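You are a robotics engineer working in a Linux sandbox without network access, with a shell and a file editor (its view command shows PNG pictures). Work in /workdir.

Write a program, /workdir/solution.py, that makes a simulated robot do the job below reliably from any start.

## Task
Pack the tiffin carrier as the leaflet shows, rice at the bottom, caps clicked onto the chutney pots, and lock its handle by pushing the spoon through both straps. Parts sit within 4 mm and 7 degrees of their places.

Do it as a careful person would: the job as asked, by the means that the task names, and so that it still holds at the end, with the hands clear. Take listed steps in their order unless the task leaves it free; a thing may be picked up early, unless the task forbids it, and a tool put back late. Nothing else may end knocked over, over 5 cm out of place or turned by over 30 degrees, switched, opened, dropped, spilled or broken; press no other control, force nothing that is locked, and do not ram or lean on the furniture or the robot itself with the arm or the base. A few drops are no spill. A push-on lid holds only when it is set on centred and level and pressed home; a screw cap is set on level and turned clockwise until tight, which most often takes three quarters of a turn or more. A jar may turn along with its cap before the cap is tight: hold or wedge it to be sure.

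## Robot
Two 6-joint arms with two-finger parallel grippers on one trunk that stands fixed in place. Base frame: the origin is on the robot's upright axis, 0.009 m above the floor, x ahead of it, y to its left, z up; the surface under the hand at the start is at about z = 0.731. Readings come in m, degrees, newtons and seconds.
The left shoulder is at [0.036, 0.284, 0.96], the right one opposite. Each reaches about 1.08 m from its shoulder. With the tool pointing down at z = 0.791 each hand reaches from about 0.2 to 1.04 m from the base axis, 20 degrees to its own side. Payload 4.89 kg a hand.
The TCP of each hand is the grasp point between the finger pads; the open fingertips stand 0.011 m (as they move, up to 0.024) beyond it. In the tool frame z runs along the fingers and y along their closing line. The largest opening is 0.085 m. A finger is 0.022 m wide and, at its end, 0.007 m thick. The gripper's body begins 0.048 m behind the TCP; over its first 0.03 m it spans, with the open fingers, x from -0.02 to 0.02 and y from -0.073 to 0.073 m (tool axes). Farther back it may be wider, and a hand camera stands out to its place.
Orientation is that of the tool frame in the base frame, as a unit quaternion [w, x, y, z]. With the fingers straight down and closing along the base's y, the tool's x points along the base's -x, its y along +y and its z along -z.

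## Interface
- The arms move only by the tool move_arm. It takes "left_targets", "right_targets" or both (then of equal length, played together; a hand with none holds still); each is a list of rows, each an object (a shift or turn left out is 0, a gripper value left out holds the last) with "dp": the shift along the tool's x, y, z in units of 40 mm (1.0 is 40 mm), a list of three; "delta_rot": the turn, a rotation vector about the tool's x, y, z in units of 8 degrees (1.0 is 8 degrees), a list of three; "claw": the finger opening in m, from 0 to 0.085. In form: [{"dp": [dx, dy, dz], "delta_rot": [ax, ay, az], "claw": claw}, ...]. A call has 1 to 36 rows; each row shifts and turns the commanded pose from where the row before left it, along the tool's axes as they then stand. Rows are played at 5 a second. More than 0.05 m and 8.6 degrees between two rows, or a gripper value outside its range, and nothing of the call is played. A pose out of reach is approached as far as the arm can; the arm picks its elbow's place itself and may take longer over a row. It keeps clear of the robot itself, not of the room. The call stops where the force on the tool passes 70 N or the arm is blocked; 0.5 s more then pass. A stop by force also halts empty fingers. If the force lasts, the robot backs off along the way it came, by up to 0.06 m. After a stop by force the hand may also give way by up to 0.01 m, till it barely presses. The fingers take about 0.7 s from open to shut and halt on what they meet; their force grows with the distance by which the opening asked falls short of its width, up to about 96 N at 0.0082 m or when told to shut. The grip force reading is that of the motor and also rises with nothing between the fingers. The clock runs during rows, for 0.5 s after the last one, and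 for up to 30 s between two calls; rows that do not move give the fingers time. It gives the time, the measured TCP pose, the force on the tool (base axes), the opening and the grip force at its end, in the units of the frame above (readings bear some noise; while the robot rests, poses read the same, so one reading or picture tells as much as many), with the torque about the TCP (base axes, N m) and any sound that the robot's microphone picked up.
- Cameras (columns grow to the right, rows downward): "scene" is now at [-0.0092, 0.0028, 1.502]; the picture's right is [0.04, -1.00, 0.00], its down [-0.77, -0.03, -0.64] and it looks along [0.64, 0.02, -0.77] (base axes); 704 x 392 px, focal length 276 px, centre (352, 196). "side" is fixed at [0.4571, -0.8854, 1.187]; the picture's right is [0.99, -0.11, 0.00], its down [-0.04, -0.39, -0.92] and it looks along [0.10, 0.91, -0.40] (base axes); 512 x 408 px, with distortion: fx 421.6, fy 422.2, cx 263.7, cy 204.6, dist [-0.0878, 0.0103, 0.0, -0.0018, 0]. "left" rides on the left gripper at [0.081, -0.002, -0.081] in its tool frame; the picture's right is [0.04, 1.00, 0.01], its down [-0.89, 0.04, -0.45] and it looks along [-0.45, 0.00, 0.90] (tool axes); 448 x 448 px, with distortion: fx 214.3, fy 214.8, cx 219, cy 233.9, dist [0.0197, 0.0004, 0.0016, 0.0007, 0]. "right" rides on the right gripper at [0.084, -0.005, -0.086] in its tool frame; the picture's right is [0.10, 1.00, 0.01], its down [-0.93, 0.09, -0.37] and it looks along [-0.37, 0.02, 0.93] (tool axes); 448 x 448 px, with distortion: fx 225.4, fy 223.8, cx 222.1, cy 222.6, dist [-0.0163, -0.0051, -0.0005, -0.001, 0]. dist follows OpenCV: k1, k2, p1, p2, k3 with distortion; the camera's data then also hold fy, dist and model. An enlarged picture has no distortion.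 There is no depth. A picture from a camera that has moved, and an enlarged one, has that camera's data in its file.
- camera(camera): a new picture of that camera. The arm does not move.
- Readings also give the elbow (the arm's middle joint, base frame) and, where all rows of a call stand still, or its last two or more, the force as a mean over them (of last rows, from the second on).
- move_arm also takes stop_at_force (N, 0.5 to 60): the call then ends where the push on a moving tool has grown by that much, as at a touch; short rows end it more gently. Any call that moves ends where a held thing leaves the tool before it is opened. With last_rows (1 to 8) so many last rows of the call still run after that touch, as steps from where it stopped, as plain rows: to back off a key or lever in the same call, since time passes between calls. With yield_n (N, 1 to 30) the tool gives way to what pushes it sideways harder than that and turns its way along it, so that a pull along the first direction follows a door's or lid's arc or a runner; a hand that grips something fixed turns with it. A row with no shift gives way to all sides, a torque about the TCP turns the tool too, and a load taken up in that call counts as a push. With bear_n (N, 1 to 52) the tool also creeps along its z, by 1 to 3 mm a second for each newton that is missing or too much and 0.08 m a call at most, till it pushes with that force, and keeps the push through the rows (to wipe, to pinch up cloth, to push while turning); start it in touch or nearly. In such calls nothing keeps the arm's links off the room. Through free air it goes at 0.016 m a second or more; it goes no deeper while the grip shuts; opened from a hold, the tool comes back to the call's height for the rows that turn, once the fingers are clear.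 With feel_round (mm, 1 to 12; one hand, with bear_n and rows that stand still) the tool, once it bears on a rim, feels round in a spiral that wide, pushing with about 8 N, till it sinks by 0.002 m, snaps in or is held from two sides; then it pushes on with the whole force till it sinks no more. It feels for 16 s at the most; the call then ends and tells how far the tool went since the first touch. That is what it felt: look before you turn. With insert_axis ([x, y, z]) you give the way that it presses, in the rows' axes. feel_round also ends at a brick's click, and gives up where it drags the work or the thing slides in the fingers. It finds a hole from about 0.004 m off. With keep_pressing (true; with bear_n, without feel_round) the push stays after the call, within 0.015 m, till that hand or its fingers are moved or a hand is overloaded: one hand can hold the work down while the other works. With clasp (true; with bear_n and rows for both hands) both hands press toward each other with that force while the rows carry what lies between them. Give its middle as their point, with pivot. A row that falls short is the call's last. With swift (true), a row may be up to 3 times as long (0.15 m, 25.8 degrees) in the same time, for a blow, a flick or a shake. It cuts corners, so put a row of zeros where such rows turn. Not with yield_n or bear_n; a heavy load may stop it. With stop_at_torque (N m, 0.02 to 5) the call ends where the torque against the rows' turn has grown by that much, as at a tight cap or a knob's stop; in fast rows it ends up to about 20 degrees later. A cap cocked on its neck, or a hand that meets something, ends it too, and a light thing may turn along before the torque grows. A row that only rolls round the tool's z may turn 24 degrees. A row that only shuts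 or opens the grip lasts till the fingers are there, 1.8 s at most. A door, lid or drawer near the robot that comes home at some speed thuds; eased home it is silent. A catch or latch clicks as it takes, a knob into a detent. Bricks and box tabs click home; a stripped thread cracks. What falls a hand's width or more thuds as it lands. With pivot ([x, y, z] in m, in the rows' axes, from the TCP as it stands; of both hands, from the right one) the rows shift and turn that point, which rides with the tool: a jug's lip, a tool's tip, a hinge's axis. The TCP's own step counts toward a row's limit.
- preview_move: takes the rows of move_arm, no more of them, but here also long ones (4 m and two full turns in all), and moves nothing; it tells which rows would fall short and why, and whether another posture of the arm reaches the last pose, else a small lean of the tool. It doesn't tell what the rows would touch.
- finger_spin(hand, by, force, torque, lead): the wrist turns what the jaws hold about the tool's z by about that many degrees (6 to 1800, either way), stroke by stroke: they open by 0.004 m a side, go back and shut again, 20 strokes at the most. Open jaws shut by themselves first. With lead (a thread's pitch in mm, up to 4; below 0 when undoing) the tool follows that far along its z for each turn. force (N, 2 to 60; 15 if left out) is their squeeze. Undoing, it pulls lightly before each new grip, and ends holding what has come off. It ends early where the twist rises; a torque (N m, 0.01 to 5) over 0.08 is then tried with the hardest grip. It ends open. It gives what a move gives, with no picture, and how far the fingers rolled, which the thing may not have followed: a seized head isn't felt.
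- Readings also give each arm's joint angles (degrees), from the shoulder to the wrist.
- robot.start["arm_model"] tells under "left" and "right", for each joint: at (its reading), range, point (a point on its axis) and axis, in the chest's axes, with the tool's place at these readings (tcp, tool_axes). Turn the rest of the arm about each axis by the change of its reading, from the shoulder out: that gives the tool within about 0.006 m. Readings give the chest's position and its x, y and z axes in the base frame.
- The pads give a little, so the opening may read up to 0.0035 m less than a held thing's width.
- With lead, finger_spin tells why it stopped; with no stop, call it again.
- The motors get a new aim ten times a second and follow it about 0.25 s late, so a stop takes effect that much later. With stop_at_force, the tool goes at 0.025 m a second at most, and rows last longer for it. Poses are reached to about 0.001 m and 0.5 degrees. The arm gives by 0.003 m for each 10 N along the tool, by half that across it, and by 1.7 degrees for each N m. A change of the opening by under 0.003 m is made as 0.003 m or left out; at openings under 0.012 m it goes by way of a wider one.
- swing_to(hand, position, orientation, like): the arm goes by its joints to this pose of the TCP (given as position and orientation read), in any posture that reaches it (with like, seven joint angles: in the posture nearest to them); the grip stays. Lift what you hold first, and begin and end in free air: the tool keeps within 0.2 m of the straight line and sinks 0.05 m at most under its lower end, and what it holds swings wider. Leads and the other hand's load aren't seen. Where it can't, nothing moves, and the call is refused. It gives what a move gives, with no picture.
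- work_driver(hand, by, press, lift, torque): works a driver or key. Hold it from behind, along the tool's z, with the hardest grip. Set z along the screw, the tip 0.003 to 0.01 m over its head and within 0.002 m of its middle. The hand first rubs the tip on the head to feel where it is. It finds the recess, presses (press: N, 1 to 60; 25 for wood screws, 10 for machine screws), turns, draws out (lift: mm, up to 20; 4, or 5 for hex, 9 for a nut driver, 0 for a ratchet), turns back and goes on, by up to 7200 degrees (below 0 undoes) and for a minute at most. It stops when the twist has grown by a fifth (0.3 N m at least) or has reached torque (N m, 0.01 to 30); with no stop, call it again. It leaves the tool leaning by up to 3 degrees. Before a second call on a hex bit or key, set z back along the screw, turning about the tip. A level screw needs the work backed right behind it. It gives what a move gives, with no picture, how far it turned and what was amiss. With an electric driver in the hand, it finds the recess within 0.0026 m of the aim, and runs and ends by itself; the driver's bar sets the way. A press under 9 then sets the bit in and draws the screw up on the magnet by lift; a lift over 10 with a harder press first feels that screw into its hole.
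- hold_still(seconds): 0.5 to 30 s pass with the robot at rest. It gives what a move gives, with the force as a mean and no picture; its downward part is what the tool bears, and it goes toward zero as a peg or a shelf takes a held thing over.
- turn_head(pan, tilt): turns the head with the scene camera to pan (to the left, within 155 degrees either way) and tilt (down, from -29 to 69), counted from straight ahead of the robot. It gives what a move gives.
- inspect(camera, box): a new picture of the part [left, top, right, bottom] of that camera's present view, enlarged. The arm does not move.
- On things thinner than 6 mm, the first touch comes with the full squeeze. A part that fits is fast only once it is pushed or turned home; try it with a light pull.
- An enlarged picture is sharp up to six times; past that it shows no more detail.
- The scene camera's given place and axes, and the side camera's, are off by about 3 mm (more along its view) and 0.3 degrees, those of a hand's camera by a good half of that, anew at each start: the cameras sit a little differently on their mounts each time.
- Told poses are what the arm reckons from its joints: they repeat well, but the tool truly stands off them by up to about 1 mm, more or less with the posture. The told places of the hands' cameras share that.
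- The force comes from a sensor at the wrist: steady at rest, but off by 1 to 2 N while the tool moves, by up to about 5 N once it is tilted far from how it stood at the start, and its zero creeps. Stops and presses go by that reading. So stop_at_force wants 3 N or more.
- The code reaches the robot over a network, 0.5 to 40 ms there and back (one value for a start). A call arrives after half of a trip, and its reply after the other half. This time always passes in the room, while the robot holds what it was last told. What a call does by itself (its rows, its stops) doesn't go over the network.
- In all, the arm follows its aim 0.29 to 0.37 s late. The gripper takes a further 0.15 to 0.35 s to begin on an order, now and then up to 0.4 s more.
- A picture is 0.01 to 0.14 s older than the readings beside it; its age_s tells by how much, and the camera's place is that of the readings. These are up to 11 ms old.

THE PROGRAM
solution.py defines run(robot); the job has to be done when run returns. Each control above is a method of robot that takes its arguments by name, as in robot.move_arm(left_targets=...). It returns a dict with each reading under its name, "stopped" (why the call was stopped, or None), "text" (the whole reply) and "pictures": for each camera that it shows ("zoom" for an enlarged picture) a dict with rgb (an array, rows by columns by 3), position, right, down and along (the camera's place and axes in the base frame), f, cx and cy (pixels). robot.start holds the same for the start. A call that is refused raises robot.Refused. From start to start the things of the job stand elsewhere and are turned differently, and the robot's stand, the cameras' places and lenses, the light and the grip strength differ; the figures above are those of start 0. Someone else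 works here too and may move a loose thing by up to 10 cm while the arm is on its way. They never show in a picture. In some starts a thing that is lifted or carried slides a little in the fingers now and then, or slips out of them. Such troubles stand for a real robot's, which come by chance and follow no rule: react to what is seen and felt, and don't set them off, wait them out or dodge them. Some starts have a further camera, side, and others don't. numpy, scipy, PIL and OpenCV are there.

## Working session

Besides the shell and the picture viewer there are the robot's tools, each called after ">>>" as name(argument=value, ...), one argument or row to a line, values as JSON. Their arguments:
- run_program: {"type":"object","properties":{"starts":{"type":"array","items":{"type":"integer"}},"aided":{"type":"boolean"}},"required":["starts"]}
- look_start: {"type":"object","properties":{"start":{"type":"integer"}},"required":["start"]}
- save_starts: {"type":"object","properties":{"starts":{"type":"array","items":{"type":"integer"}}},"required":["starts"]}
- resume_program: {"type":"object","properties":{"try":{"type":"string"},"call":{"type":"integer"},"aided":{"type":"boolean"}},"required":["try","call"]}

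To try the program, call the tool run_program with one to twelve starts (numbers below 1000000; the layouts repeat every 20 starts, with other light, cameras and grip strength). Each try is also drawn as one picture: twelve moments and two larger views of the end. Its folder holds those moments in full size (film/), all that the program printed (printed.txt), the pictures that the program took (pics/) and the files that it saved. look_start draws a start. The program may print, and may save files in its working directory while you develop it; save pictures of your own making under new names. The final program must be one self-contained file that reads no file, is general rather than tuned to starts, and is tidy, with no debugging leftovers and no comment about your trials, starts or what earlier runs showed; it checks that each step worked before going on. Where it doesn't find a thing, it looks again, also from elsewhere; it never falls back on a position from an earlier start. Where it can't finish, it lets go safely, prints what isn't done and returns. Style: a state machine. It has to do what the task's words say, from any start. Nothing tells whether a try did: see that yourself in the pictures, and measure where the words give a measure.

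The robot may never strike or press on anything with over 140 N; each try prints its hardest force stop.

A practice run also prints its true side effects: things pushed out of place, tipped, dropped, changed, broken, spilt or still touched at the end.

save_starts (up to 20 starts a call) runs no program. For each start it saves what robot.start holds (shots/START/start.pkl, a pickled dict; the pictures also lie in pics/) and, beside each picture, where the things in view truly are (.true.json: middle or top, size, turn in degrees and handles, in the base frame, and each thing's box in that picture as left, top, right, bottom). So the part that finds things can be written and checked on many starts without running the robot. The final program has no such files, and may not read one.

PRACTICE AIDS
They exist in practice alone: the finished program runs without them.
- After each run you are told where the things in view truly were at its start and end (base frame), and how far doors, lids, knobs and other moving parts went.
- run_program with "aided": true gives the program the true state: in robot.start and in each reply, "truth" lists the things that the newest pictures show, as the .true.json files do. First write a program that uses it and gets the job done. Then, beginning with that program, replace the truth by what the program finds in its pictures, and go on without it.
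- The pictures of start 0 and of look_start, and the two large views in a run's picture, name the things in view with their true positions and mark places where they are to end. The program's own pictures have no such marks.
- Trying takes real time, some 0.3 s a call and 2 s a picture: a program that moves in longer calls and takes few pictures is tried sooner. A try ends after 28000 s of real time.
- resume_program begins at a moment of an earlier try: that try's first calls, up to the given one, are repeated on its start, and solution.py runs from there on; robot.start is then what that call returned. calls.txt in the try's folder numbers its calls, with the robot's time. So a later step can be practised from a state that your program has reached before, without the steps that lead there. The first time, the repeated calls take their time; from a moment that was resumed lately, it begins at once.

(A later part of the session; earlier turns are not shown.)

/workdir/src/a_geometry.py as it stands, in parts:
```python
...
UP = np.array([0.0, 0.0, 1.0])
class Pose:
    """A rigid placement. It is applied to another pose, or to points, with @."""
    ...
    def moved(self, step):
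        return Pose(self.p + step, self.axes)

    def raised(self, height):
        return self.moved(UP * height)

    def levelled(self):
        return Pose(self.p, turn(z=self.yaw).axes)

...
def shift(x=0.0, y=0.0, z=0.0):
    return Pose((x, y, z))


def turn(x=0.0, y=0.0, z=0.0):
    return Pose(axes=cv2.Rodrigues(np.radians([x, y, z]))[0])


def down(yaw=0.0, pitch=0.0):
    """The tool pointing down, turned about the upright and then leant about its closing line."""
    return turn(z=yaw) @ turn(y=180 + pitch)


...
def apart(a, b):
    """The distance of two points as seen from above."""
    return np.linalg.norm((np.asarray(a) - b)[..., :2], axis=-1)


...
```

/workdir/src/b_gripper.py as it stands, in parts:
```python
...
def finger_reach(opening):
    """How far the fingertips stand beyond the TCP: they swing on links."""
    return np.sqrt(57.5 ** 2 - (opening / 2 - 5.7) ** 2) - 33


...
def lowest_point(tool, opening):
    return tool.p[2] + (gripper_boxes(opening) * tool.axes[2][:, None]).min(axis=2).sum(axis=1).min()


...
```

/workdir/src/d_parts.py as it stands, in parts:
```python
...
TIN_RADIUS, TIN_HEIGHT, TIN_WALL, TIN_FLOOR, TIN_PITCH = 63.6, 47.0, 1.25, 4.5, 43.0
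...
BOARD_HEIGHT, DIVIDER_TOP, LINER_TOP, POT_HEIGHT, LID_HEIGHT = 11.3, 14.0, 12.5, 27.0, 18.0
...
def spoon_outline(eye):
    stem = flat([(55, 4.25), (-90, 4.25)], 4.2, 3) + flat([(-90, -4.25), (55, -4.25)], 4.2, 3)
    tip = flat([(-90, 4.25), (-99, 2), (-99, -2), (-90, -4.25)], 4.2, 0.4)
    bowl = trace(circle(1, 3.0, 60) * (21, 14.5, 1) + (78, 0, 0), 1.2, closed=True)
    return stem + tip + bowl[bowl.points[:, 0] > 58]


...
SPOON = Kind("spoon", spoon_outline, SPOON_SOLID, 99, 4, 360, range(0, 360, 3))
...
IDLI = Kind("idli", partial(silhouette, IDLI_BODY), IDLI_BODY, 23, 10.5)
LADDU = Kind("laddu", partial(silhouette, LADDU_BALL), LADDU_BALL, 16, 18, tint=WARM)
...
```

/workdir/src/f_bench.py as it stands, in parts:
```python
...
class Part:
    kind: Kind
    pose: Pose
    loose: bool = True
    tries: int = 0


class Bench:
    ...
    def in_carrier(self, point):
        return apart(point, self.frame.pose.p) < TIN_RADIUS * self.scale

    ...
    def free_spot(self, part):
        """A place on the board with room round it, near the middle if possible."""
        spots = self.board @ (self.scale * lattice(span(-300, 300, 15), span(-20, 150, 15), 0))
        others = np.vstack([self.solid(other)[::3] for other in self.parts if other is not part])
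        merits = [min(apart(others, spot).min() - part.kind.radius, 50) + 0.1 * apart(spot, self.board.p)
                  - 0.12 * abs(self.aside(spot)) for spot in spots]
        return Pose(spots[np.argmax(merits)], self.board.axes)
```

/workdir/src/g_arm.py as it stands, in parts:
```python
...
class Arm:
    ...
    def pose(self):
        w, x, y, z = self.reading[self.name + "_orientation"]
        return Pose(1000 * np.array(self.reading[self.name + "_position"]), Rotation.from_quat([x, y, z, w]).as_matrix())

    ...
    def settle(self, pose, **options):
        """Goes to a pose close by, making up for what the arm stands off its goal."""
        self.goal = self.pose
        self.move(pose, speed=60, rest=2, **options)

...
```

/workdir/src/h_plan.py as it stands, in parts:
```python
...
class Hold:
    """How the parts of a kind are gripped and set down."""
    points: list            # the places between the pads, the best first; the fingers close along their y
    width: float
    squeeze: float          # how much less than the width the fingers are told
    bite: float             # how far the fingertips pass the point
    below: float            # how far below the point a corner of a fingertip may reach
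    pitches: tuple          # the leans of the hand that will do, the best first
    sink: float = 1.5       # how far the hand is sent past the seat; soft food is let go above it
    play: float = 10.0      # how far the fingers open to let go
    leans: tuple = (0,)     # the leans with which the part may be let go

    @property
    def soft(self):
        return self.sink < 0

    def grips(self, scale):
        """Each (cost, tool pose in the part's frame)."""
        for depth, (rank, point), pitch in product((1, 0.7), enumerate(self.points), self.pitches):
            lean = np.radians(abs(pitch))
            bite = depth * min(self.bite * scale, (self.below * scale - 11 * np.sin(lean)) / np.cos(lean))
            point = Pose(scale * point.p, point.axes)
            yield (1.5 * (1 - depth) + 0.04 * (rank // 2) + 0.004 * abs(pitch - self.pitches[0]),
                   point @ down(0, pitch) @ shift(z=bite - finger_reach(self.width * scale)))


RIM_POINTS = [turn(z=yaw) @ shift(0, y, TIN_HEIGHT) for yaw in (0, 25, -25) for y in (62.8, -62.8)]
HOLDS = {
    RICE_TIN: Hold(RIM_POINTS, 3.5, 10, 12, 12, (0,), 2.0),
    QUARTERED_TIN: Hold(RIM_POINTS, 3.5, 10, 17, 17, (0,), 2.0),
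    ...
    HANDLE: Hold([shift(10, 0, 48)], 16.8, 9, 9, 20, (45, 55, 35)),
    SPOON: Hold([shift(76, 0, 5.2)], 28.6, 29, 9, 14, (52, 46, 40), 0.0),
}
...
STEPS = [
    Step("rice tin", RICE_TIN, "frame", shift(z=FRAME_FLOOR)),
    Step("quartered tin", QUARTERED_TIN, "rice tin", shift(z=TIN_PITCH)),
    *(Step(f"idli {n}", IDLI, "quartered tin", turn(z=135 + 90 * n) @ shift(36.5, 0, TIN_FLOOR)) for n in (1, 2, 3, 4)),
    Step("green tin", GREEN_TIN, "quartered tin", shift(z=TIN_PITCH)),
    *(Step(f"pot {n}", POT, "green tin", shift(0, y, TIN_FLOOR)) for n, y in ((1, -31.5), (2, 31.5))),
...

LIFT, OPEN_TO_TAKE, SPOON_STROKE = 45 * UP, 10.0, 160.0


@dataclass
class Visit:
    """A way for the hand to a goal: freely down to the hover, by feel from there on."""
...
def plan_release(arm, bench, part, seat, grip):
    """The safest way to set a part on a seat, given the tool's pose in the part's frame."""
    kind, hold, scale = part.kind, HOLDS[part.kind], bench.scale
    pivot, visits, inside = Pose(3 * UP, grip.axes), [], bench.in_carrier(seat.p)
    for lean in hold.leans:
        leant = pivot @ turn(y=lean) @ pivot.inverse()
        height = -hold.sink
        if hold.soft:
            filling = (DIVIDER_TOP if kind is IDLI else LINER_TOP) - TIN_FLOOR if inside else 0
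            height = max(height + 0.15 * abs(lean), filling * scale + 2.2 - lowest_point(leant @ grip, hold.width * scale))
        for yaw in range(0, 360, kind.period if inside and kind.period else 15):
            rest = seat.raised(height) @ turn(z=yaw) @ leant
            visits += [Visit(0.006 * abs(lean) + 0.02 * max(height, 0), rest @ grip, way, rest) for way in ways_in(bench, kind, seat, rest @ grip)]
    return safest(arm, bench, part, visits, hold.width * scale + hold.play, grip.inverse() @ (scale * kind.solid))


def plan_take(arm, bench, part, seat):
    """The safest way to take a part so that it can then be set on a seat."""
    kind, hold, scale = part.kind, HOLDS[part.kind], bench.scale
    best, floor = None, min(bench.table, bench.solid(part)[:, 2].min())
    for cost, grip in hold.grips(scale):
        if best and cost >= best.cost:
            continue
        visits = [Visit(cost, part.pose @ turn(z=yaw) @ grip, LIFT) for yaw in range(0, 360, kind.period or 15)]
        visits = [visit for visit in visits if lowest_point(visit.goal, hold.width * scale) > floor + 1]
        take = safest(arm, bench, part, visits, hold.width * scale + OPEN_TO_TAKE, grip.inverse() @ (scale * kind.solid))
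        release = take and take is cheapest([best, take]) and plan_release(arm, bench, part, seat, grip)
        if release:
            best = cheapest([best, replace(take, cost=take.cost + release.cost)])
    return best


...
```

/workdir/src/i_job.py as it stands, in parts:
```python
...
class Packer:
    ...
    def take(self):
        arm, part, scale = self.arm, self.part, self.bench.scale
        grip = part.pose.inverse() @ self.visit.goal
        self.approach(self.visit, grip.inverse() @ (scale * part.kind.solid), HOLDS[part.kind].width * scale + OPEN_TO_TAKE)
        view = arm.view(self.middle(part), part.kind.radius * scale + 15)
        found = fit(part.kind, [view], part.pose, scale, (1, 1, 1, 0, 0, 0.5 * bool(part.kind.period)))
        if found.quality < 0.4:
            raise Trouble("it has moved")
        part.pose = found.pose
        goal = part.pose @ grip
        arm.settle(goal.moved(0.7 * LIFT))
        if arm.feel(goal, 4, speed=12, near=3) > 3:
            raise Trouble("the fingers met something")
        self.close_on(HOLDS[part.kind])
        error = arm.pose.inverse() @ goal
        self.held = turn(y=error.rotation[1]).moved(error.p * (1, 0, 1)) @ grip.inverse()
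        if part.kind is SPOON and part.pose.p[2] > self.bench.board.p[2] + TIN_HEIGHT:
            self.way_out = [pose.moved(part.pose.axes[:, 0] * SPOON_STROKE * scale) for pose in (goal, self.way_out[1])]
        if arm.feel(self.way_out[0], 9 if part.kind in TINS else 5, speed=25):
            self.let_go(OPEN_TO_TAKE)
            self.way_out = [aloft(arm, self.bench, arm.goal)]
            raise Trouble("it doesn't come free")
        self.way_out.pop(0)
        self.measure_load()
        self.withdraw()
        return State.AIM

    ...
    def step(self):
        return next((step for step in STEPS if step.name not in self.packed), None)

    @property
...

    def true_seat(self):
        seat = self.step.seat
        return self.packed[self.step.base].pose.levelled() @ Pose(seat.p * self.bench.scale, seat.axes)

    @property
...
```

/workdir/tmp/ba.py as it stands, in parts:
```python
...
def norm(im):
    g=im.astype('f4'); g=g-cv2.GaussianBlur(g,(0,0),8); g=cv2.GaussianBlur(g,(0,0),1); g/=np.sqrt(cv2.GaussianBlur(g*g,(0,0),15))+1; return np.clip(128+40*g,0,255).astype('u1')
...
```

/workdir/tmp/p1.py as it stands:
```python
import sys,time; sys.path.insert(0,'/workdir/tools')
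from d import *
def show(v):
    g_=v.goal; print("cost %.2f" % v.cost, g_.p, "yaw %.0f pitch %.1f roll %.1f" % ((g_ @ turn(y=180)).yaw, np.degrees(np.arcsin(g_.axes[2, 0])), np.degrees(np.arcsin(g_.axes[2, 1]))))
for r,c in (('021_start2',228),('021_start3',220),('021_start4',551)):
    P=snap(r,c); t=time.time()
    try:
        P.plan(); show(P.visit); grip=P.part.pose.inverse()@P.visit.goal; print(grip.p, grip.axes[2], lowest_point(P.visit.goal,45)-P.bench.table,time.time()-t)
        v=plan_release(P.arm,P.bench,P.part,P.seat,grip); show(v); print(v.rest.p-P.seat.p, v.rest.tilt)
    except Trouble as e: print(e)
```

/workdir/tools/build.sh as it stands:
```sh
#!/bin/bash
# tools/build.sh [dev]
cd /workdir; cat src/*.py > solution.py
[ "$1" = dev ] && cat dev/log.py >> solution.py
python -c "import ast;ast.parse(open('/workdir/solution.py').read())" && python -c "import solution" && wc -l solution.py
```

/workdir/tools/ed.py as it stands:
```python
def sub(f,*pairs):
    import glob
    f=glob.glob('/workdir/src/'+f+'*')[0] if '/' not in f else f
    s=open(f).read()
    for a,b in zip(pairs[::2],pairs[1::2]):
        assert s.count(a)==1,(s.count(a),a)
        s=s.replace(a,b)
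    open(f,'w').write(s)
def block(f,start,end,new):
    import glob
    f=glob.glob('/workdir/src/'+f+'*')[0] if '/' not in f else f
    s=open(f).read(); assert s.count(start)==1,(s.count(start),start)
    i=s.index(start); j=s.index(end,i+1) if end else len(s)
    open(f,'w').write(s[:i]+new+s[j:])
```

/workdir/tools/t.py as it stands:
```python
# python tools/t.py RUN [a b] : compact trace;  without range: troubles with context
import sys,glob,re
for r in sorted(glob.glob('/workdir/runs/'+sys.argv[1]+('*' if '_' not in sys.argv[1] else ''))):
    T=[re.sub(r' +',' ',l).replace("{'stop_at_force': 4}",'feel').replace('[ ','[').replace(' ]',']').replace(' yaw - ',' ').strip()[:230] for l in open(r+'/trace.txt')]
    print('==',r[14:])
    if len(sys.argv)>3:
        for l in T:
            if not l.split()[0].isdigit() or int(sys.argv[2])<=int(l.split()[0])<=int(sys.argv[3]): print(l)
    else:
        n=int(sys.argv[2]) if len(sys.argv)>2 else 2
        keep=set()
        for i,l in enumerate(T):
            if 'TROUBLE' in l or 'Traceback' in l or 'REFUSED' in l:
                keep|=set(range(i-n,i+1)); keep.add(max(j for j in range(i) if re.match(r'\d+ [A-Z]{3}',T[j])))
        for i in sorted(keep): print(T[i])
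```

```bash
cd /workdir && python - <<'E'
import sys; sys.path.insert(0,'tools')
from ed import *
sub('d_','(21, 14.5, 1)','(20.7, 14.4, 1)')
block('h_','    def grips(self','\n\nRIM_POINTS','''    def grips(self, scale):
        """Each (cost, tool pose in the part's frame)."""
        for rise, (rank, point), pitch in product(self.rises, enumerate(self.points), self.pitches):
            lean = np.radians(abs(pitch))
            bite = min(self.bite * scale, (self.below * scale - 11 * np.sin(lean)) / np.cos(lean))
            point = Pose(scale * point.p, point.axes).raised(rise)
            yield (0.15 * rise + 0.04 * (rank // 2) + 0.004 * abs(pitch - self.pitches[0]),
                   point @ down(0, pitch) @ shift(z=bite - finger_reach(self.width * scale)))
''')
sub('h_','''    leans: tuple = (0,)     # the leans with which the part may be let go
''','''    leans: tuple = (0,)     # the leans with which the part may be let go
    rises: tuple = (0, 3)   # how much higher it may be gripped where the fingertips lack room
''','(52, 46, 40), 0.0)','(52, 46, 40), 0.0, rises=(0, 4, 8, 9))',
'''        height = -hold.sink
        if hold.soft:
            filling = (DIVIDER_TOP if kind is IDLI else LINER_TOP) - TIN_FLOOR if inside else 0
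            height = max(height + 0.15 * abs(lean), filling * scale + 2.2 - lowest_point(leant @ grip, hold.width * scale))
''','''        height = max(0.15 * abs(lean) - hold.sink, floor + 2.2 - lowest_point(leant @ grip, hold.width * scale))
''','''    for lean in hold.leans:
''','''    floor = scale * ((DIVIDER_TOP if kind is IDLI else LINER_TOP) - TIN_FLOOR) if inside and hold.soft else 0
    for lean in hold.leans:
''',
'''        visits = [Visit(cost, part.pose @ turn(z=yaw) @ grip, LIFT) for yaw in range(0, 360, kind.period or 15)]
        visits = [visit for visit in visits if lowest_point(visit.goal, hold.width * scale) > floor + 1]
''','''        goals = [part.pose @ turn(z=yaw) @ grip for yaw in range(0, 360, kind.period or 15)]
        visits = [Visit(cost + 0.2 * sum(alike(goal, tried) for tried in part.grasps), goal, LIFT)
                  for goal in goals if lowest_point(goal, hold.width * scale) > floor + 1]
''','''def plan_take(''','''def alike(tool, other):
    return np.linalg.norm(tool.p - other.p) < 5 and abs(tool.axes[:, 1] @ other.axes[:, 1]) > 0.94


def plan_take(''',"so that it can then be set on a seat.","so that it can then be set on a seat. Grasps that failed before cost more.")
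sub('f_','''    tries: int = 0
''','''    tries: int = 0
    grasps: tuple = ()      # the tool poses in which it has been taken so far
''','''near the middle if possible."""
''','''near the middle if possible. The spoon goes back on its rests."""
        if part.kind is SPOON and part.pose.p[2] < self.board.p[2] + TIN_HEIGHT:
            return part.pose
''')
sub('i_','''        arm.settle(goal.moved(0.7 * LIFT))
''','''        part.grasps += (goal,)
        arm.settle(goal.moved(0.7 * LIFT))
''','''        return next((step for step in STEPS if step.name not in self.packed), None)
''','''        """The next step. A part that already lies in the carrier goes to the nearest of its kind's free seats."""
        undone, part = [step for step in STEPS if step.name not in self.packed], self.part
        if undone and part and part.loose and part.kind is undone[0].kind and self.bench.in_carrier(part.pose.p):
            return min((step for step in undone if step.kind is part.kind),
                       key=lambda step: apart(self.true_seat(step).p, part.pose.p))
        return undone[0] if undone else None
''','''    def true_seat(self):
        seat = self.step.seat
        return self.packed[self.step.base].pose.levelled() @ Pose(seat.p * self.bench.scale, seat.axes)
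''','''    def true_seat(self, step=None):
        step = step or self.step
        return self.packed[step.base].pose.levelled() @ Pose(step.seat.p * self.bench.scale, step.seat.axes)
''')
E
python tmp/p1.py; tools/build.sh dev
```

```text
cost 1.41 [523.56 364.92 766.94] yaw 46 pitch -1.1 roll -17.8
[-4.13 -4.13 25.91] [-0.37 -0.   -0.93] 0.9401787222190023 0.8790485858917236
cost 1.16 [609.49 -50.94 832.48] yaw -139 pitch -22.0 roll -0.0
[ 0.    0.   10.16] 0.0
cost 1.60 [580.9  422.5  770.03] yaw 73 pitch -2.5 roll -12.1
[-1.48 -5.52 25.8 ] [-0.37  0.   -0.93] 2.359999459593155 0.9055225849151611
cost 1.16 [624.84   5.43 837.14] yaw -129 pitch -22.0 roll 0.0
[ 0.   -0.   10.32] 0.0
cost 0.51 [504.81 -63.36 779.85] yaw -91 pitch 52.0 roll 0.0
[89.8   0.   14.29] [ 0.79  0.   -0.62] 15.097987755214831 0.21829795837402344
cost 0.38 [ 685.25 -102.72  938.33] yaw -97 pitch 52.0 roll 0.0
[ 0.    0.   11.22] 0.0
1691 solution.py
```

```bash
cd /workdir && python - <<'E'
import sys; sys.path.insert(0,'tools')
from ed import *
sub('h_','''    floor = scale * ((DIVIDER_TOP if kind is IDLI else LINER_TOP) - TIN_FLOOR) if inside and hold.soft else 0
''','''    floor = scale * (SURROUNDS.get(kind, -np.inf) - TIN_FLOOR) if inside else bench.board.p[2] - seat.p[2]
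''','''LIFT, OPEN_TO_TAKE, SPOON_STROKE = 45 * UP, 10.0, 160.0
''','''LIFT, OPEN_TO_TAKE, SPOON_STROKE = 45 * UP, 10.0, 160.0
SURROUNDS = {IDLI: DIVIDER_TOP, LADDU: LINER_TOP}   # what the fingertips have to stay above in the tins
''')
E
python tmp/p1.py | tail -4; tools/build.sh dev
```

```text
cost 0.32 [504.81 -63.36 779.85] yaw -91 pitch 52.0 roll 0.0
[89.8   0.   14.29] [ 0.79  0.   -0.62] 15.097987755214831 0.2110273838043213
cost 0.19 [ 685.25 -102.72  927.11] yaw -97 pitch 52.0 roll 0.0
[0. 0. 0.] 0.0
1692 solution.py
```

>>> run_program(
  starts=[2,3,5,6,7,8,9],
  aided=true,
)

```text
start 2: the program ran to its end; ended at 767 s after 469 calls; force stops 0; side effects: none; picture: runs/024_start2/film.png
truly, at the start (base frame, m): lemon rice tin middle [0.495, 0.153, 0.768], turned 82.0 degrees; quartered tiffin tin middle [0.475, -0.233, 0.768], turned 64.0 degrees; green lined tiffin tin middle [0.668, 0.16, 0.768], turned 144.0 degrees; small idli middle [0.442, 0.345, 0.756], turned -31.0 degrees; small idli middle [0.527, 0.361, 0.75], turned -15.0 degrees; small idli middle [0.635, 0.369, 0.745], turned -146.0 degrees; small idli middle [0.727, 0.318, 0.756], turned 69.0 degrees; chutney pot middle [0.439, -0.348, 0.759], turned 17.0 degrees; laddu middle [0.58, 0.091, 0.761], turned 0.0 degrees; chutney pot middle [0.579, -0.336, 0.759], turned -58.0 degrees; laddu middle [0.573, -0.129, 0.761], turned -75.0 degrees; tiffin lid middle [0.642, -0.212, 0.754], turned -21.0 degrees; tiffin carrier handle middle [0.517, -0.04, 0.772], turned 105.0 degrees; long locking spoon middle [0.45, -0.019, 0.758], turned -93.0 degrees; blue pot cap middle [0.52, -0.345, 0.751], turned 137.0 degrees; blue pot cap middle [0.774, -0.371, 0.739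], turned -42.0 degrees
truly, at the end (base frame, m): lemon rice tin middle [0.633, -0.032, 0.772], turned 86.0 degrees; quartered tiffin tin middle [0.632, -0.033, 0.815], turned 86.0 degrees; green lined tiffin tin middle [0.669, 0.16, 0.768], turned 144.0 degrees; small idli middle [0.654, -0.059, 0.806], turned -3.0 degrees; small idli middle [0.61, -0.003, 0.806], turned 59.0 degrees; small idli middle [0.69, 0.183, 0.762], turned -133.0 degrees; small idli middle [0.658, -0.01, 0.806], turned 66.0 degrees; chutney pot middle [0.439, -0.348, 0.759], turned 17.0 degrees; laddu middle [0.58, 0.091, 0.761], turned 0.0 degrees; chutney pot middle [0.579, -0.336, 0.759], turned -58.0 degrees; laddu middle [0.573, -0.129, 0.761], turned -75.0 degrees; tiffin lid middle [0.642, -0.212, 0.754], turned -21.0 degrees; tiffin carrier handle middle [0.517, -0.04, 0.772], turned 105.0 degrees; long locking spoon middle [0.45, -0.019, 0.758], turned -93.0 degrees; blue pot cap middle [0.52, -0.345, 0.751], turned 137.0 degrees; blue pot cap middle [0.774, -0.371, 0.739], turned -42.0 degrees
idli 2: the left arm did not get where it was sent
idli 4: it isn't where it was last seen
idli 4: it is nowhere to be seen
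idli 4: it is nowhere to be seen
idli 4: it is nowhere to be seen
idli 4: it is nowhere to be seen
idli 4: it is nowhere to be seen
idli 4: it is nowhere to be seen
idli 4: it is nowhere to be seen
Not done: idli 4, green tin, pot 1, pot 2, cap 1, cap 2, laddu 1, laddu 2, lid, handle, spoon
real 606 s, cpu 93 s, calls 470

start 3: the program ran to its end; ended at 1147 s after 577 calls; force stops 0; side effects: none; picture: runs/024_start3/film.png
truly, at the start (base frame, m): lemon rice tin middle [0.48, 0.201, 0.774], turned -151.0 degrees; quartered tiffin tin middle [0.641, 0.242, 0.774], turned -109.0 degrees; green lined tiffin tin middle [0.511, -0.198, 0.774], turned 35.0 degrees; small idli middle [0.659, -0.3, 0.761], turned 7.0 degrees; small idli middle [0.467, 0.422, 0.749], turned 99.0 degrees; small idli middle [0.584, 0.422, 0.754], turned 77.0 degrees; small idli middle [0.727, 0.39, 0.749], turned 34.0 degrees; chutney pot middle [0.461, -0.324, 0.764], turned 85.0 degrees; laddu middle [0.56, 0.111, 0.766], turned 169.0 degrees; chutney pot middle [0.406, 0.358, 0.764], turned 147.0 degrees; laddu middle [0.397, 0.034, 0.755], turned -111.0 degrees; tiffin lid middle [0.673, -0.174, 0.759], turned 82.0 degrees; tiffin carrier handle middle [0.508, 0.005, 0.778], turned -89.0 degrees; long locking spoon middle [0.462, 0.012, 0.763], turned -87.0 degrees; blue pot cap middle [0.574, -0.293, 0.756], turned 33.0 degrees; blue pot cap middle [0.797, -0.379, 0.744], turned -91.0 degrees
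truly, at the end (base frame, m): lemon rice tin middle [0.644, 0.028, 0.777], turned -86.0 degrees; quartered tiffin tin middle [0.645, 0.03, 0.821], turned -86.0 degrees; green lined tiffin tin middle [0.644, 0.031, 0.864], turned 94.0 degrees; small idli middle [0.674, 0.007, 0.812], turned -24.0 degrees; small idli middle [0.669, 0.058, 0.812], turned 55.0 degrees; small idli middle [0.623, 0.0, 0.812], turned 173.0 degrees; small idli middle [0.615, 0.053, 0.812], turned -7.0 degrees; chutney pot middle [0.677, 0.035, 0.859], turned 53.0 degrees; laddu middle [0.641, 0.068, 0.861], turned -54.0 degrees; chutney pot middle [0.613, 0.03, 0.859], turned -160.0 degrees; laddu middle [0.649, -0.01, 0.861], turned 164.0 degrees; tiffin lid middle [0.645, 0.032, 0.893], turned 116.0 degrees; tiffin carrier handle middle [0.644, 0.028, 0.93], turned -86.0 degrees; long locking spoon middle [0.647, 0.01, 0.908], turned -86.0 degrees; blue pot cap middle [0.613, 0.03, 0.872], turned 39.0 degrees; blue pot cap middle [0.677, 0.035, 0.872], turned -63.0 degrees
The tiffin carrier is packed and locked.
real 922 s, cpu 62 s, calls 578

start 5: the program ran to its end; ended at 1429 s after 770 calls; force stops 0; side effects: none; picture: runs/024_start5/film.png
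truly, at the start (base frame, m): lemon rice tin middle [0.478, -0.23, 0.771], turned -167.0 degrees; quartered tiffin tin middle [0.69, 0.156, 0.771], turned -160.0 degrees; green lined tiffin tin middle [0.521, 0.187, 0.771], turned 151.0 degrees; small idli middle [0.46, 0.279, 0.758], turned -97.0 degrees; small idli middle [0.581, 0.383, 0.747], turned -89.0 degrees; small idli middle [0.65, 0.372, 0.747], turned 112.0 degrees; small idli middle [0.803, 0.289, 0.75], turned -110.0 degrees; chutney pot middle [0.434, -0.382, 0.761], turned 151.0 degrees; laddu middle [0.582, 0.078, 0.763], turned -25.0 degrees; chutney pot middle [0.593, -0.386, 0.761], turned 23.0 degrees; laddu middle [0.554, -0.15, 0.763], turned -151.0 degrees; tiffin lid middle [0.639, -0.237, 0.756], turned -1.0 degrees; tiffin carrier handle middle [0.509, -0.052, 0.775], turned 80.0 degrees; long locking spoon middle [0.464, -0.021, 0.761], turned -96.0 degrees; blue pot cap middle [0.5, -0.341, 0.753], turned -93.0 degrees; blue pot cap middle [0.766, -0.412, 0.741], turned -167.0 degrees
truly, at the end (base frame, m): lemon rice tin middle [0.65, -0.037, 0.775], turned -98.0 degrees; quartered tiffin tin middle [0.651, -0.037, 0.819], turned -97.0 degrees; green lined tiffin tin middle [0.65, -0.035, 0.863], turned 83.0 degrees; small idli middle [0.673, -0.067, 0.81], turned -117.0 degrees; small idli middle [0.68, -0.015, 0.81], turned -128.0 degrees; small idli middle [0.63, -0.009, 0.81], turned 153.0 degrees; small idli middle [0.623, -0.059, 0.81], turned 118.0 degrees; chutney pot middle [0.683, -0.039, 0.857], turned 119.0 degrees; laddu middle [0.656, 0.003, 0.86], turned 119.0 degrees; chutney pot middle [0.619, -0.031, 0.857], turned 106.0 degrees; laddu middle [0.645, -0.074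, 0.86], turned -70.0 degrees; tiffin lid middle [0.651, -0.036, 0.892], turned 19.0 degrees; tiffin carrier handle middle [0.661, -0.044, 0.935], turned 79.0 degrees; long locking spoon middle [0.631, -0.211, 0.749], turned -97.0 degrees; blue pot cap middle [0.619, -0.031, 0.87], turned -69.0 degrees; blue pot cap middle [0.683, -0.039, 0.87], turned 161.0 degrees
lid: it has slid in the fingers
lid: it doesn't sit right
spoon: it doesn't go into its place
spoon: it isn't to be seen in its place
spoon: it isn't where it was last seen
spoon: no hand can get at it
spoon: it has slid in the fingers
spoon: it has slid in the fingers
spoon: it was set aside for a better grip
spoon: it isn't where it was last seen
Not done: spoon
real 1375 s, cpu 78 s, calls 771

start 6: the program ran to its end; ended at 667 s after 352 calls; force stops 0; side effects: none; picture: runs/024_start6/film.png
truly, at the start (base frame, m): lemon rice tin middle [0.552, -0.161, 0.781], turned 86.0 degrees; quartered tiffin tin middle [0.733, 0.249, 0.781], turned -160.0 degrees; green lined tiffin tin middle [0.558, 0.243, 0.781], turned -35.0 degrees; small idli middle [0.63, 0.431, 0.759], turned 143.0 degrees; small idli middle [0.483, 0.35, 0.768], turned -149.0 degrees; small idli middle [0.787, 0.368, 0.768], turned -2.0 degrees; small idli middle [0.771, 0.43, 0.759], turned 106.0 degrees; chutney pot middle [0.516, -0.282, 0.771], turned 149.0 degrees; laddu middle [0.659, 0.115, 0.773], turned -91.0 degrees; chutney pot middle [0.695, -0.337, 0.771], turned 130.0 degrees; laddu middle [0.621, -0.072, 0.773], turned -172.0 degrees; tiffin lid middle [0.711, -0.177, 0.766], turned 114.0 degrees; tiffin carrier handle middle [0.591, 0.045, 0.785], turned 90.0 degrees; long locking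 spoon middle [0.516, 0.028, 0.77], turned -88.0 degrees; blue pot cap middle [0.589, -0.282, 0.763], turned 75.0 degrees; blue pot cap middle [0.896, -0.221, 0.751], turned 75.0 degrees
truly, at the end (base frame, m): lemon rice tin middle [0.71, 0.026, 0.785], turned 89.0 degrees; quartered tiffin tin middle [0.71, 0.026, 0.829], turned -90.0 degrees; green lined tiffin tin middle [0.558, 0.243, 0.781], turned -35.0 degrees; small idli middle [0.631, 0.434, 0.756], turned 144.0 degrees; small idli middle [0.737, -0.002, 0.82], turned -162.0 degrees; small idli middle [0.736, 0.055, 0.82], turned -63.0 degrees; small idli middle [0.776, 0.434, 0.756], turned 104.0 degrees; chutney pot middle [0.516, -0.282, 0.771], turned 149.0 degrees; laddu middle [0.659, 0.115, 0.773], turned -91.0 degrees; chutney pot middle [0.695, -0.337, 0.771], turned 130.0 degrees; laddu middle [0.621, -0.072, 0.773], turned -172.0 degrees; tiffin lid middle [0.711, -0.177, 0.766], turned 114.0 degrees; tiffin carrier handle middle [0.591, 0.045, 0.785], turned 90.0 degrees; long locking spoon middle [0.516, 0.028, 0.77], turned -88.0 degrees; blue pot cap middle [0.589, -0.282, 0.763], turned 75.0 degrees; blue pot cap middle [0.896, -0.221, 0.751], turned 75.0 degrees
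idli 1: it doesn't sit right
idli 3: the fingers didn't get hold of it
idli 3: the fingers didn't get hold of it
idli 3: the fingers didn't get hold of it
idli 3: the fingers didn't get hold of it
idli 3: the fingers didn't get hold of it
idli 3: the fingers didn't get hold of it
idli 3: the fingers didn't get hold of it
idli 3: the fingers didn't get hold of it
Not done: idli 3, idli 4, green tin, pot 1, pot 2, cap 1, cap 2, laddu 1, laddu 2, lid, handle, spoon
real 482 s, cpu 48 s, calls 353

start 7: the program ran to its end; ended at 1043 s after 555 calls; force stops 0; side effects: tf laddu1 broken; picture: runs/024_start7/film.png
truly, at the start (base frame, m): lemon rice tin middle [0.668, 0.177, 0.772], turned 48.0 degrees; quartered tiffin tin middle [0.538, -0.248, 0.772], turned -88.0 degrees; green lined tiffin tin middle [0.5, 0.172, 0.772], turned 95.0 degrees; small idli middle [0.742, 0.369, 0.758], turned 52.0 degrees; small idli middle [0.607, 0.345, 0.758], turned -39.0 degrees; small idli middle [0.45, 0.336, 0.758], turned -90.0 degrees; small idli middle [0.496, -0.352, 0.758], turned 84.0 degrees; chutney pot middle [0.579, 0.293, 0.761], turned 8.0 degrees; laddu middle [0.584, 0.076, 0.764], turned -22.0 degrees; chutney pot middle [0.708, -0.352, 0.761], turned 81.0 degrees; laddu middle [0.61, -0.113, 0.764], turned 94.0 degrees; tiffin lid middle [0.721, -0.229, 0.756], turned -24.0 degrees; tiffin carrier handle middle [0.534, -0.027, 0.776], turned 109.0 degrees; long locking spoon middle [0.487, -0.035, 0.761], turned -82.0 degrees; blue pot cap middle [0.556, -0.379, 0.753], turned 20.0 degrees; blue pot cap middle [0.876, -0.273, 0.741], turned 13.0 degrees
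truly, at the end (base frame, m): lemon rice tin middle [0.68, -0.024, 0.776], turned 93.0 degrees; quartered tiffin tin middle [0.679, -0.024, 0.822], turned -87.0 degrees; green lined tiffin tin middle [0.681, -0.023, 0.867], turned 93.0 degrees; small idli middle [0.705, 0.007, 0.813], turned 6.0 degrees; small idli middle [0.655, -0.052, 0.813], turned 128.0 degrees; small idli middle [0.708, -0.048, 0.813], turned 2.0 degrees; small idli middle [0.651, 0.004, 0.813], turned 69.0 degrees; chutney pot middle [0.647, -0.026, 0.861], turned 85.0 degrees; laddu middle [0.68, 0.019, 0.864], turned -20.0 degrees; chutney pot middle [0.714, -0.023, 0.861], turned 143.0 degrees; laddu middle [0.61, -0.114, 0.764], turned 94.0 degrees; tiffin lid middle [0.721, -0.229, 0.756], turned -24.0 degrees; tiffin carrier handle middle [0.534, -0.027, 0.776], turned 109.0 degrees; long locking spoon middle [0.487, -0.035, 0.761], turned -82.0 degrees; blue pot cap middle [0.647, -0.026, 0.875], turned 23.0 degrees; blue pot cap middle [0.714, -0.023, 0.875], turned 121.0 degrees
laddu 1: the fingers didn't get hold of it
laddu 2: it isn't where it was last seen
laddu 2: it isn't where it was last seen
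laddu 2: it isn't where it was last seen
laddu 2: it isn't where it was last seen
laddu 2: it isn't where it was last seen
laddu 2: it isn't where it was last seen
laddu 2: it isn't where it was last seen
laddu 2: it isn't where it was last seen
Not done: laddu 2, lid, handle, spoon
real 875 s, cpu 98 s, calls 556

start 8: the program ran to its end; ended at 862 s after 459 calls; force stops 1, the hardest at 89 N; side effects: none; picture: runs/024_start8/film.png
truly, at the start (base frame, m): lemon rice tin middle [0.457, -0.111, 0.78], turned 111.0 degrees; quartered tiffin tin middle [0.419, 0.287, 0.78], turned -82.0 degrees; green lined tiffin tin middle [0.621, 0.332, 0.78], turned 129.0 degrees; small idli middle [0.437, 0.509, 0.756], turned -81.0 degrees; small idli middle [0.5, 0.474, 0.767], turned -115.0 degrees; small idli middle [0.616, 0.509, 0.76], turned -34.0 degrees; small idli middle [0.436, -0.269, 0.767], turned -30.0 degrees; chutney pot middle [0.422, 0.41, 0.77], turned 77.0 degrees; laddu middle [0.554, 0.204, 0.772], turned -47.0 degrees; chutney pot middle [0.625, -0.204, 0.77], turned -133.0 degrees; laddu middle [0.552, 0.009, 0.772], turned -86.0 degrees; tiffin lid middle [0.621, -0.068, 0.765], turned -53.0 degrees; tiffin carrier handle middle [0.471, 0.087, 0.784], turned -83.0 degrees; long locking spoon middle [0.418, 0.096, 0.77], turned -86.0 degrees; blue pot cap middle [0.505, -0.22, 0.762], turned -160.0 degrees; blue pot cap middle [0.69, -0.317, 0.751], turned -21.0 degrees
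truly, at the end (base frame, m): lemon rice tin middle [0.465, -0.212, 0.784], turned 66.0 degrees; quartered tiffin tin middle [0.466, -0.212, 0.827], turned -114.0 degrees; green lined tiffin tin middle [0.467, -0.211, 0.871], turned 66.0 degrees; small idli middle [0.5, -0.2, 0.819], turned -152.0 degrees; small idli middle [0.431, -0.229, 0.819], turned 172.0 degrees; small idli middle [0.449, -0.178, 0.819], turned -9.0 degrees; small idli middle [0.477, -0.248, 0.819], turned 68.0 degrees; chutney pot middle [0.437, -0.198, 0.865], turned 84.0 degrees; laddu middle [0.554, 0.204, 0.772], turned -47.0 degrees; chutney pot middle [0.498, -0.223, 0.865], turned -101.0 degrees; laddu middle [0.526, 0.006, 0.772], turned -102.0 degrees; tiffin lid middle [0.52, -0.323, 0.765], turned -6.0 degrees; tiffin carrier handle middle [0.471, 0.087, 0.784], turned -83.0 degrees; long locking spoon middle [0.418, 0.096, 0.77], turned -86.0 degrees; blue pot cap middle [0.418, -0.311, 0.751], turned -175.0 degrees; blue pot cap middle [0.498, -0.223, 0.878], turned -4.0 degrees
idli 1: it has moved
cap 2: it isn't where it was last seen
cap 2: it isn't where it was last seen
cap 2: it isn't where it was last seen
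cap 2: it isn't where it was last seen
cap 2: it isn't where it was last seen
cap 2: the right arm did not get where it was sent
cap 2: the right arm did not get where it was sent
cap 2: it isn't where it was last seen
Not done: cap 2, laddu 1, laddu 2, lid, handle, spoon
real 790 s, cpu 71 s, calls 460

start 9: the program ran to its end; ended at 440 s after 248 calls; force stops 0; side effects: none; picture: runs/024_start9/film.png
truly, at the start (base frame, m): lemon rice tin middle [0.668, 0.2, 0.776], turned -122.0 degrees; quartered tiffin tin middle [0.61, -0.234, 0.776], turned 163.0 degrees; green lined tiffin tin middle [0.831, 0.16, 0.776], turned -172.0 degrees; small idli middle [0.639, 0.365, 0.762], turned 137.0 degrees; small idli middle [0.798, 0.281, 0.762], turned 35.0 degrees; small idli middle [0.751, 0.346, 0.762], turned 59.0 degrees; small idli middle [0.578, -0.34, 0.762], turned -49.0 degrees; chutney pot middle [0.88, 0.331, 0.765], turned 35.0 degrees; laddu middle [0.716, 0.071, 0.768], turned -99.0 degrees; chutney pot middle [0.731, -0.396, 0.765], turned -110.0 degrees; laddu middle [0.707, -0.125, 0.768], turned -119.0 degrees; tiffin lid middle [0.802, -0.258, 0.76], turned 147.0 degrees; tiffin carrier handle middle [0.668, 0.032, 0.78], turned -75.0 degrees; long locking spoon middle [0.601, -0.023, 0.765], turned -94.0 degrees; blue pot cap middle [0.643, -0.39, 0.757], turned 178.0 degrees; blue pot cap middle [0.926, -0.359, 0.745], turned 169.0 degrees
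truly, at the end (base frame, m): lemon rice tin middle [0.742, -0.037, 0.783], turned -137.0 degrees; quartered tiffin tin middle [0.61, -0.234, 0.776], turned 163.0 degrees; green lined tiffin tin middle [0.831, 0.16, 0.776], turned -172.0 degrees; small idli middle [0.639, 0.365, 0.762], turned 137.0 degrees; small idli middle [0.798, 0.281, 0.762], turned 35.0 degrees; small idli middle [0.751, 0.346, 0.762], turned 59.0 degrees; small idli middle [0.578, -0.34, 0.762], turned -49.0 degrees; chutney pot middle [0.88, 0.331, 0.765], turned 35.0 degrees; laddu middle [0.716, 0.071, 0.768], turned -99.0 degrees; chutney pot middle [0.731, -0.396, 0.765], turned -110.0 degrees; laddu middle [0.707, -0.125, 0.768], turned -119.0 degrees; tiffin lid middle [0.802, -0.258, 0.76], turned 147.0 degrees; tiffin carrier handle middle [0.659, 0.039, 0.78], turned -79.0 degrees; long locking spoon middle [0.601, -0.023, 0.765], turned -94.0 degrees; blue pot cap middle [0.643, -0.39, 0.757], turned 178.0 degrees; blue pot cap middle [0.926, -0.359, 0.745], turned 169.0 degrees
rice tin: it has slid in the fingers
rice tin: it has slid in the fingers
rice tin: the left arm did not get where it was sent
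rice tin: it isn't where it was last seen
rice tin: it is nowhere to be seen
rice tin: it is nowhere to be seen
rice tin: it is nowhere to be seen
rice tin: it is nowhere to be seen
Not done: rice tin, quartered tin, idli 1, idli 2, idli 3, idli 4, green tin, pot 1, pot 2, cap 1, cap 2, laddu 1, laddu 2, lid, handle, spoon
real 359 s, cpu 58 s, calls 249
```

```bash
cd /workdir; grep -n "cap 1\|cap 2" runs/024_start8/trace.txt | head -8; python tools/t.py 024_start8 330 460 | cut -c1-210 | grep -v "RECOVER\|SEARCH" | head -70
```

```text
221: 350 LOOK cap 1 left
223: 355 PLAN cap 1 
225: 355 TAKE cap 1 right
232: 365 AIM cap 1 
236: 370 PLACE cap 1 
239: 377 CHECK cap 1 
243: 381 PRESS cap 1 
248: 389 LOOK cap 2 right
== 024_start8
330 l claw 41.4 [421.5 411.1 793.5] F [-0.7, 0.5, 0.6] w 43.3 g 17.6
331 l {'stop_at_force': 5} [422.4 411.3 837.2] F [-0.4, 0.5, -1.2] w 43.3 g 17.8
332 #79 measure_load pot q 0.99 [423. 411.3 801.5] d [0.2 0.2 0.1] yaw -0.3 tilt 0.0 | err [0. 0.3 1.] tilt* 0
333 AIM pot 2
337 #80 remeasure green tin q 0.81 [606.2 115.2 847.7] d [-0.4 -0.1 1.6] yaw 93.5 tilt 0.0 | err [1.2 0.2 0.2] yaw -0.5 tilt* 0
337 #81 remeasure straps q 0.74 [605. 114.4 754.8] d [-1.1 -0.8 -0.7] yaw 93.5 tilt 0.0
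338 #82 measure_load pot q 0.72 [678.1 77.4 967.8] d [0.5 0. 0.1] yaw 33.2 tilt 1.4 | err [0.8 0.4 1.3] tilt* 0
338 cost 0.23 [574.2 112.9 886.4] yaw 4 pitch 1.4 roll 0.0 way [0. 0. 50.7] cpu 0.2
338 PLACE pot 2
343 l feel [574.2 112.6 888.7] F [-0.3, 0.0, 0.3] w 43.3 g 18.1 TOUCH
344 l claw 47.1 [574.2 112.7 888.7] F [0.0, 0.3, 0.0] w 47.3 g 0.1
346 CHECK pot 2
350 #83 remeasure green tin q 0.82 [606.4 115.5 847.] d [-0.3 -0.1 -0.8] yaw 93.5 tilt 0.0 | err [1.4 0.5 -0.5] yaw -0.5 tilt* 0
350 #84 remeasure straps q 0.89 [605.6 112.7 756.2] d [-0.8 -2.8 1.4] yaw 93.5 tilt 0.0
350 #85 check pot q 0.90 [574.7 113.6 851.5] d [0.2 0. 0.] yaw 93.5 tilt 0.0 | err [0.7 0.6 0.] tilt* 0
350 LOOK cap 1 left
355 #86 look cap q 0.85 [690. -316.7 745.6] d [8.4 -5.7 -11.4] yaw 0.0 tilt 0.0 | err [0. 0.3 0.1] tilt* 0
355 PLAN cap 1
355 cost 0.61 [690. -316.7 769.4] yaw -45 pitch -0.0 roll 0.0 way [0. 0. 45.] cpu 0.5
355 TAKE cap 1 right
358 #87 take cap q 0.97 [689.5 -317.7 744.9] d [-0.5 -1. -0.7] yaw 0.0 tilt 0.0 | err [-0.5 -0.7 -0.6] tilt* 0
360 r feel [689.1 -317.4 768.5] F [-0.5, 1.1, 0.6] w 60.1 g 0.1
361 r claw 50.8 [689.1 -317.4 768.6] F [-0.7, 0.8, 0.6] w 51.2 g 0.1
362 r claw 47.0 [689.1 -317.4 768.6] F [-0.6, 1.1, 0.6] w 49.6 g 12.5
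363 r {'stop_at_force': 5} [689.6 -317. 814.1] F [-0.3, 0.6, -0.1] w 49.6 g 11.9
364 #88 measure_load cap q 1.00 [690. -317.7 790.6] d [-0. -0.4 0.1] yaw 0.1 tilt 0.2 | err [-0. -0.7 0.1] tilt* 0
365 AIM cap 1
369 #89 remeasure pot q 0.95 [637.9 117.5 851.4] d [0.1 -0.1 0.6] yaw 93.5 tilt 0.0 | err [-0.1 -0.5 -0.1] tilt* 0
370 #90 measure_load cap q 0.96 [710.9 70.1 963.6] d [0.5 -0.3 0.2] yaw 48.5 tilt 0.2 | err [0.9 -0.9 0.1] tilt* 0
370 cost 0.61 [636.7 118.1 895.1] yaw 3 pitch 0.1 roll 0.0 way [0. 0. 30.4] cpu 0.2
370 PLACE cap 1
374 r feel [636.3 117.4 896.8] F [-0.3, 0.4, 3.3] w 49.6 g 12.3
375 r claw 53.0 [636.4 117.7 894.7] F [-0.5, 0.4, 0.6] w 52.7 g 0.0
377 CHECK cap 1
381 #91 remeasure green tin q 0.83 [605.6 115. 846.1] d [-0.3 -0.1 -0.8] yaw 93.5 tilt 0.0 | err [0.6 -0. -1.4] yaw -0.5 tilt* 0
381 #92 remeasure straps q 0.84 [604.7 112. 755.6] d [-0.9 -2.9 -0.6] yaw 93.5 tilt 0.0
381 #93 check cap q 0.91 [637.2 117.8 875.] d [-0.7 0.3 2.6] yaw 93.5 tilt 0.0 | err [0.2 -0.2 1.5] tilt* 0
381 PRESS cap 1
384 r {'stop_at_force': 3} [637.1 117.3 909.] F [-0.8, 0.9, 1.2] w 12.4 g 0.1 TOUCH
385 r {'bear_n': 20} [637.4 118. 908.7] F [-1.4, -0.7, 20.6] w 12.4 g 0.3
386 r {'bear_n': 35} [637.9 118.2 908.5] F [-3.9, -3.0, 35.5] w 12.8 g 2.6
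387 r {'bear_n': 52} [638.5 118.1 907.2] F [-5.6, -4.8, 52.0] w 12.8 g 4.7 ['heard: snap']
389 LOOK cap 2 right
393 #94 look cap q 0.34 [492.7 -224.9 748.6] d [-13. -4.8 -8.8] yaw 0.0 tilt 0.0 | err [3.7 0.1 -7.9] tilt* 0
393 !! TROUBLE it isn't where it was last seen
400 parts 6
400 LOOK cap 2 right
404 #95 look cap q 0.27 [480.9 -235.7 746.2] d [-5.5 -8.1 -10.8] yaw 0.0 tilt 0.0 | err [4.9 -0.7 -10.3] tilt* 0
404 !! TROUBLE it isn't where it was last seen
411 parts 6
411 LOOK cap 2 right
415 #96 look cap q 0.42 [470.1 -240.8 750.6] d [-3.1 -3. -6.4] yaw 0.0 tilt 0.0 | err [3.1 5.2 -5.9] tilt* 0
415 !! TROUBLE it isn't where it was last seen
422 parts 6
422 LOOK cap 2 right
426 #97 look cap q 0.44 [459.8 -256.5 756.1] d [-4.9 -8.4 -0.9] yaw 0.0 tilt 0.0 | err [0.8 0.5 -0.4] tilt* 0
426 !! TROUBLE it isn't where it was last seen
433 parts 6
433 LOOK cap 2 right
437 #98 look cap q 0.42 [452.5 -261.1 746.3] d [-5.1 -3.1 -10.7] yaw 0.0 tilt 0.0 | err [4.5 1.9 -10.2] tilt* 0
437 #99 look lid q 0.37 [537.3 -298.8 744.2] d [9.9 1.6 -12.8] yaw 0.0 tilt 6.5 | err [9.3 3.2 -11.8] tilt* 0
437 !! TROUBLE it isn't where it was last seen
444 parts 6
444 LOOK cap 2 right
447 r [456.3 -233.4 954.3] F [-0.6, 0.3, 0.2] w 10.5 g 0.0 stopped in row 12 (right hand): the held thing left the tool; the commanded pose is now the measured one
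447 !! TROUBLE the right arm did not get where it was sent
447 LOOK cap 2 right
451 #100 look lid q 0.74 [524.7 -303.5 755.8] d [-2.7 -3.1 -1.2] yaw 0.0 tilt 1.0 | err [-0.5 0.5 -0.2] tilt* 0
451 #101 look cap q 0.81 [444.4 -267.1 756.6] d [-2.4 -3. -0.4] yaw 0.0 tilt 0.0 | err [0.4 0.9 0.1] tilt* 0
```

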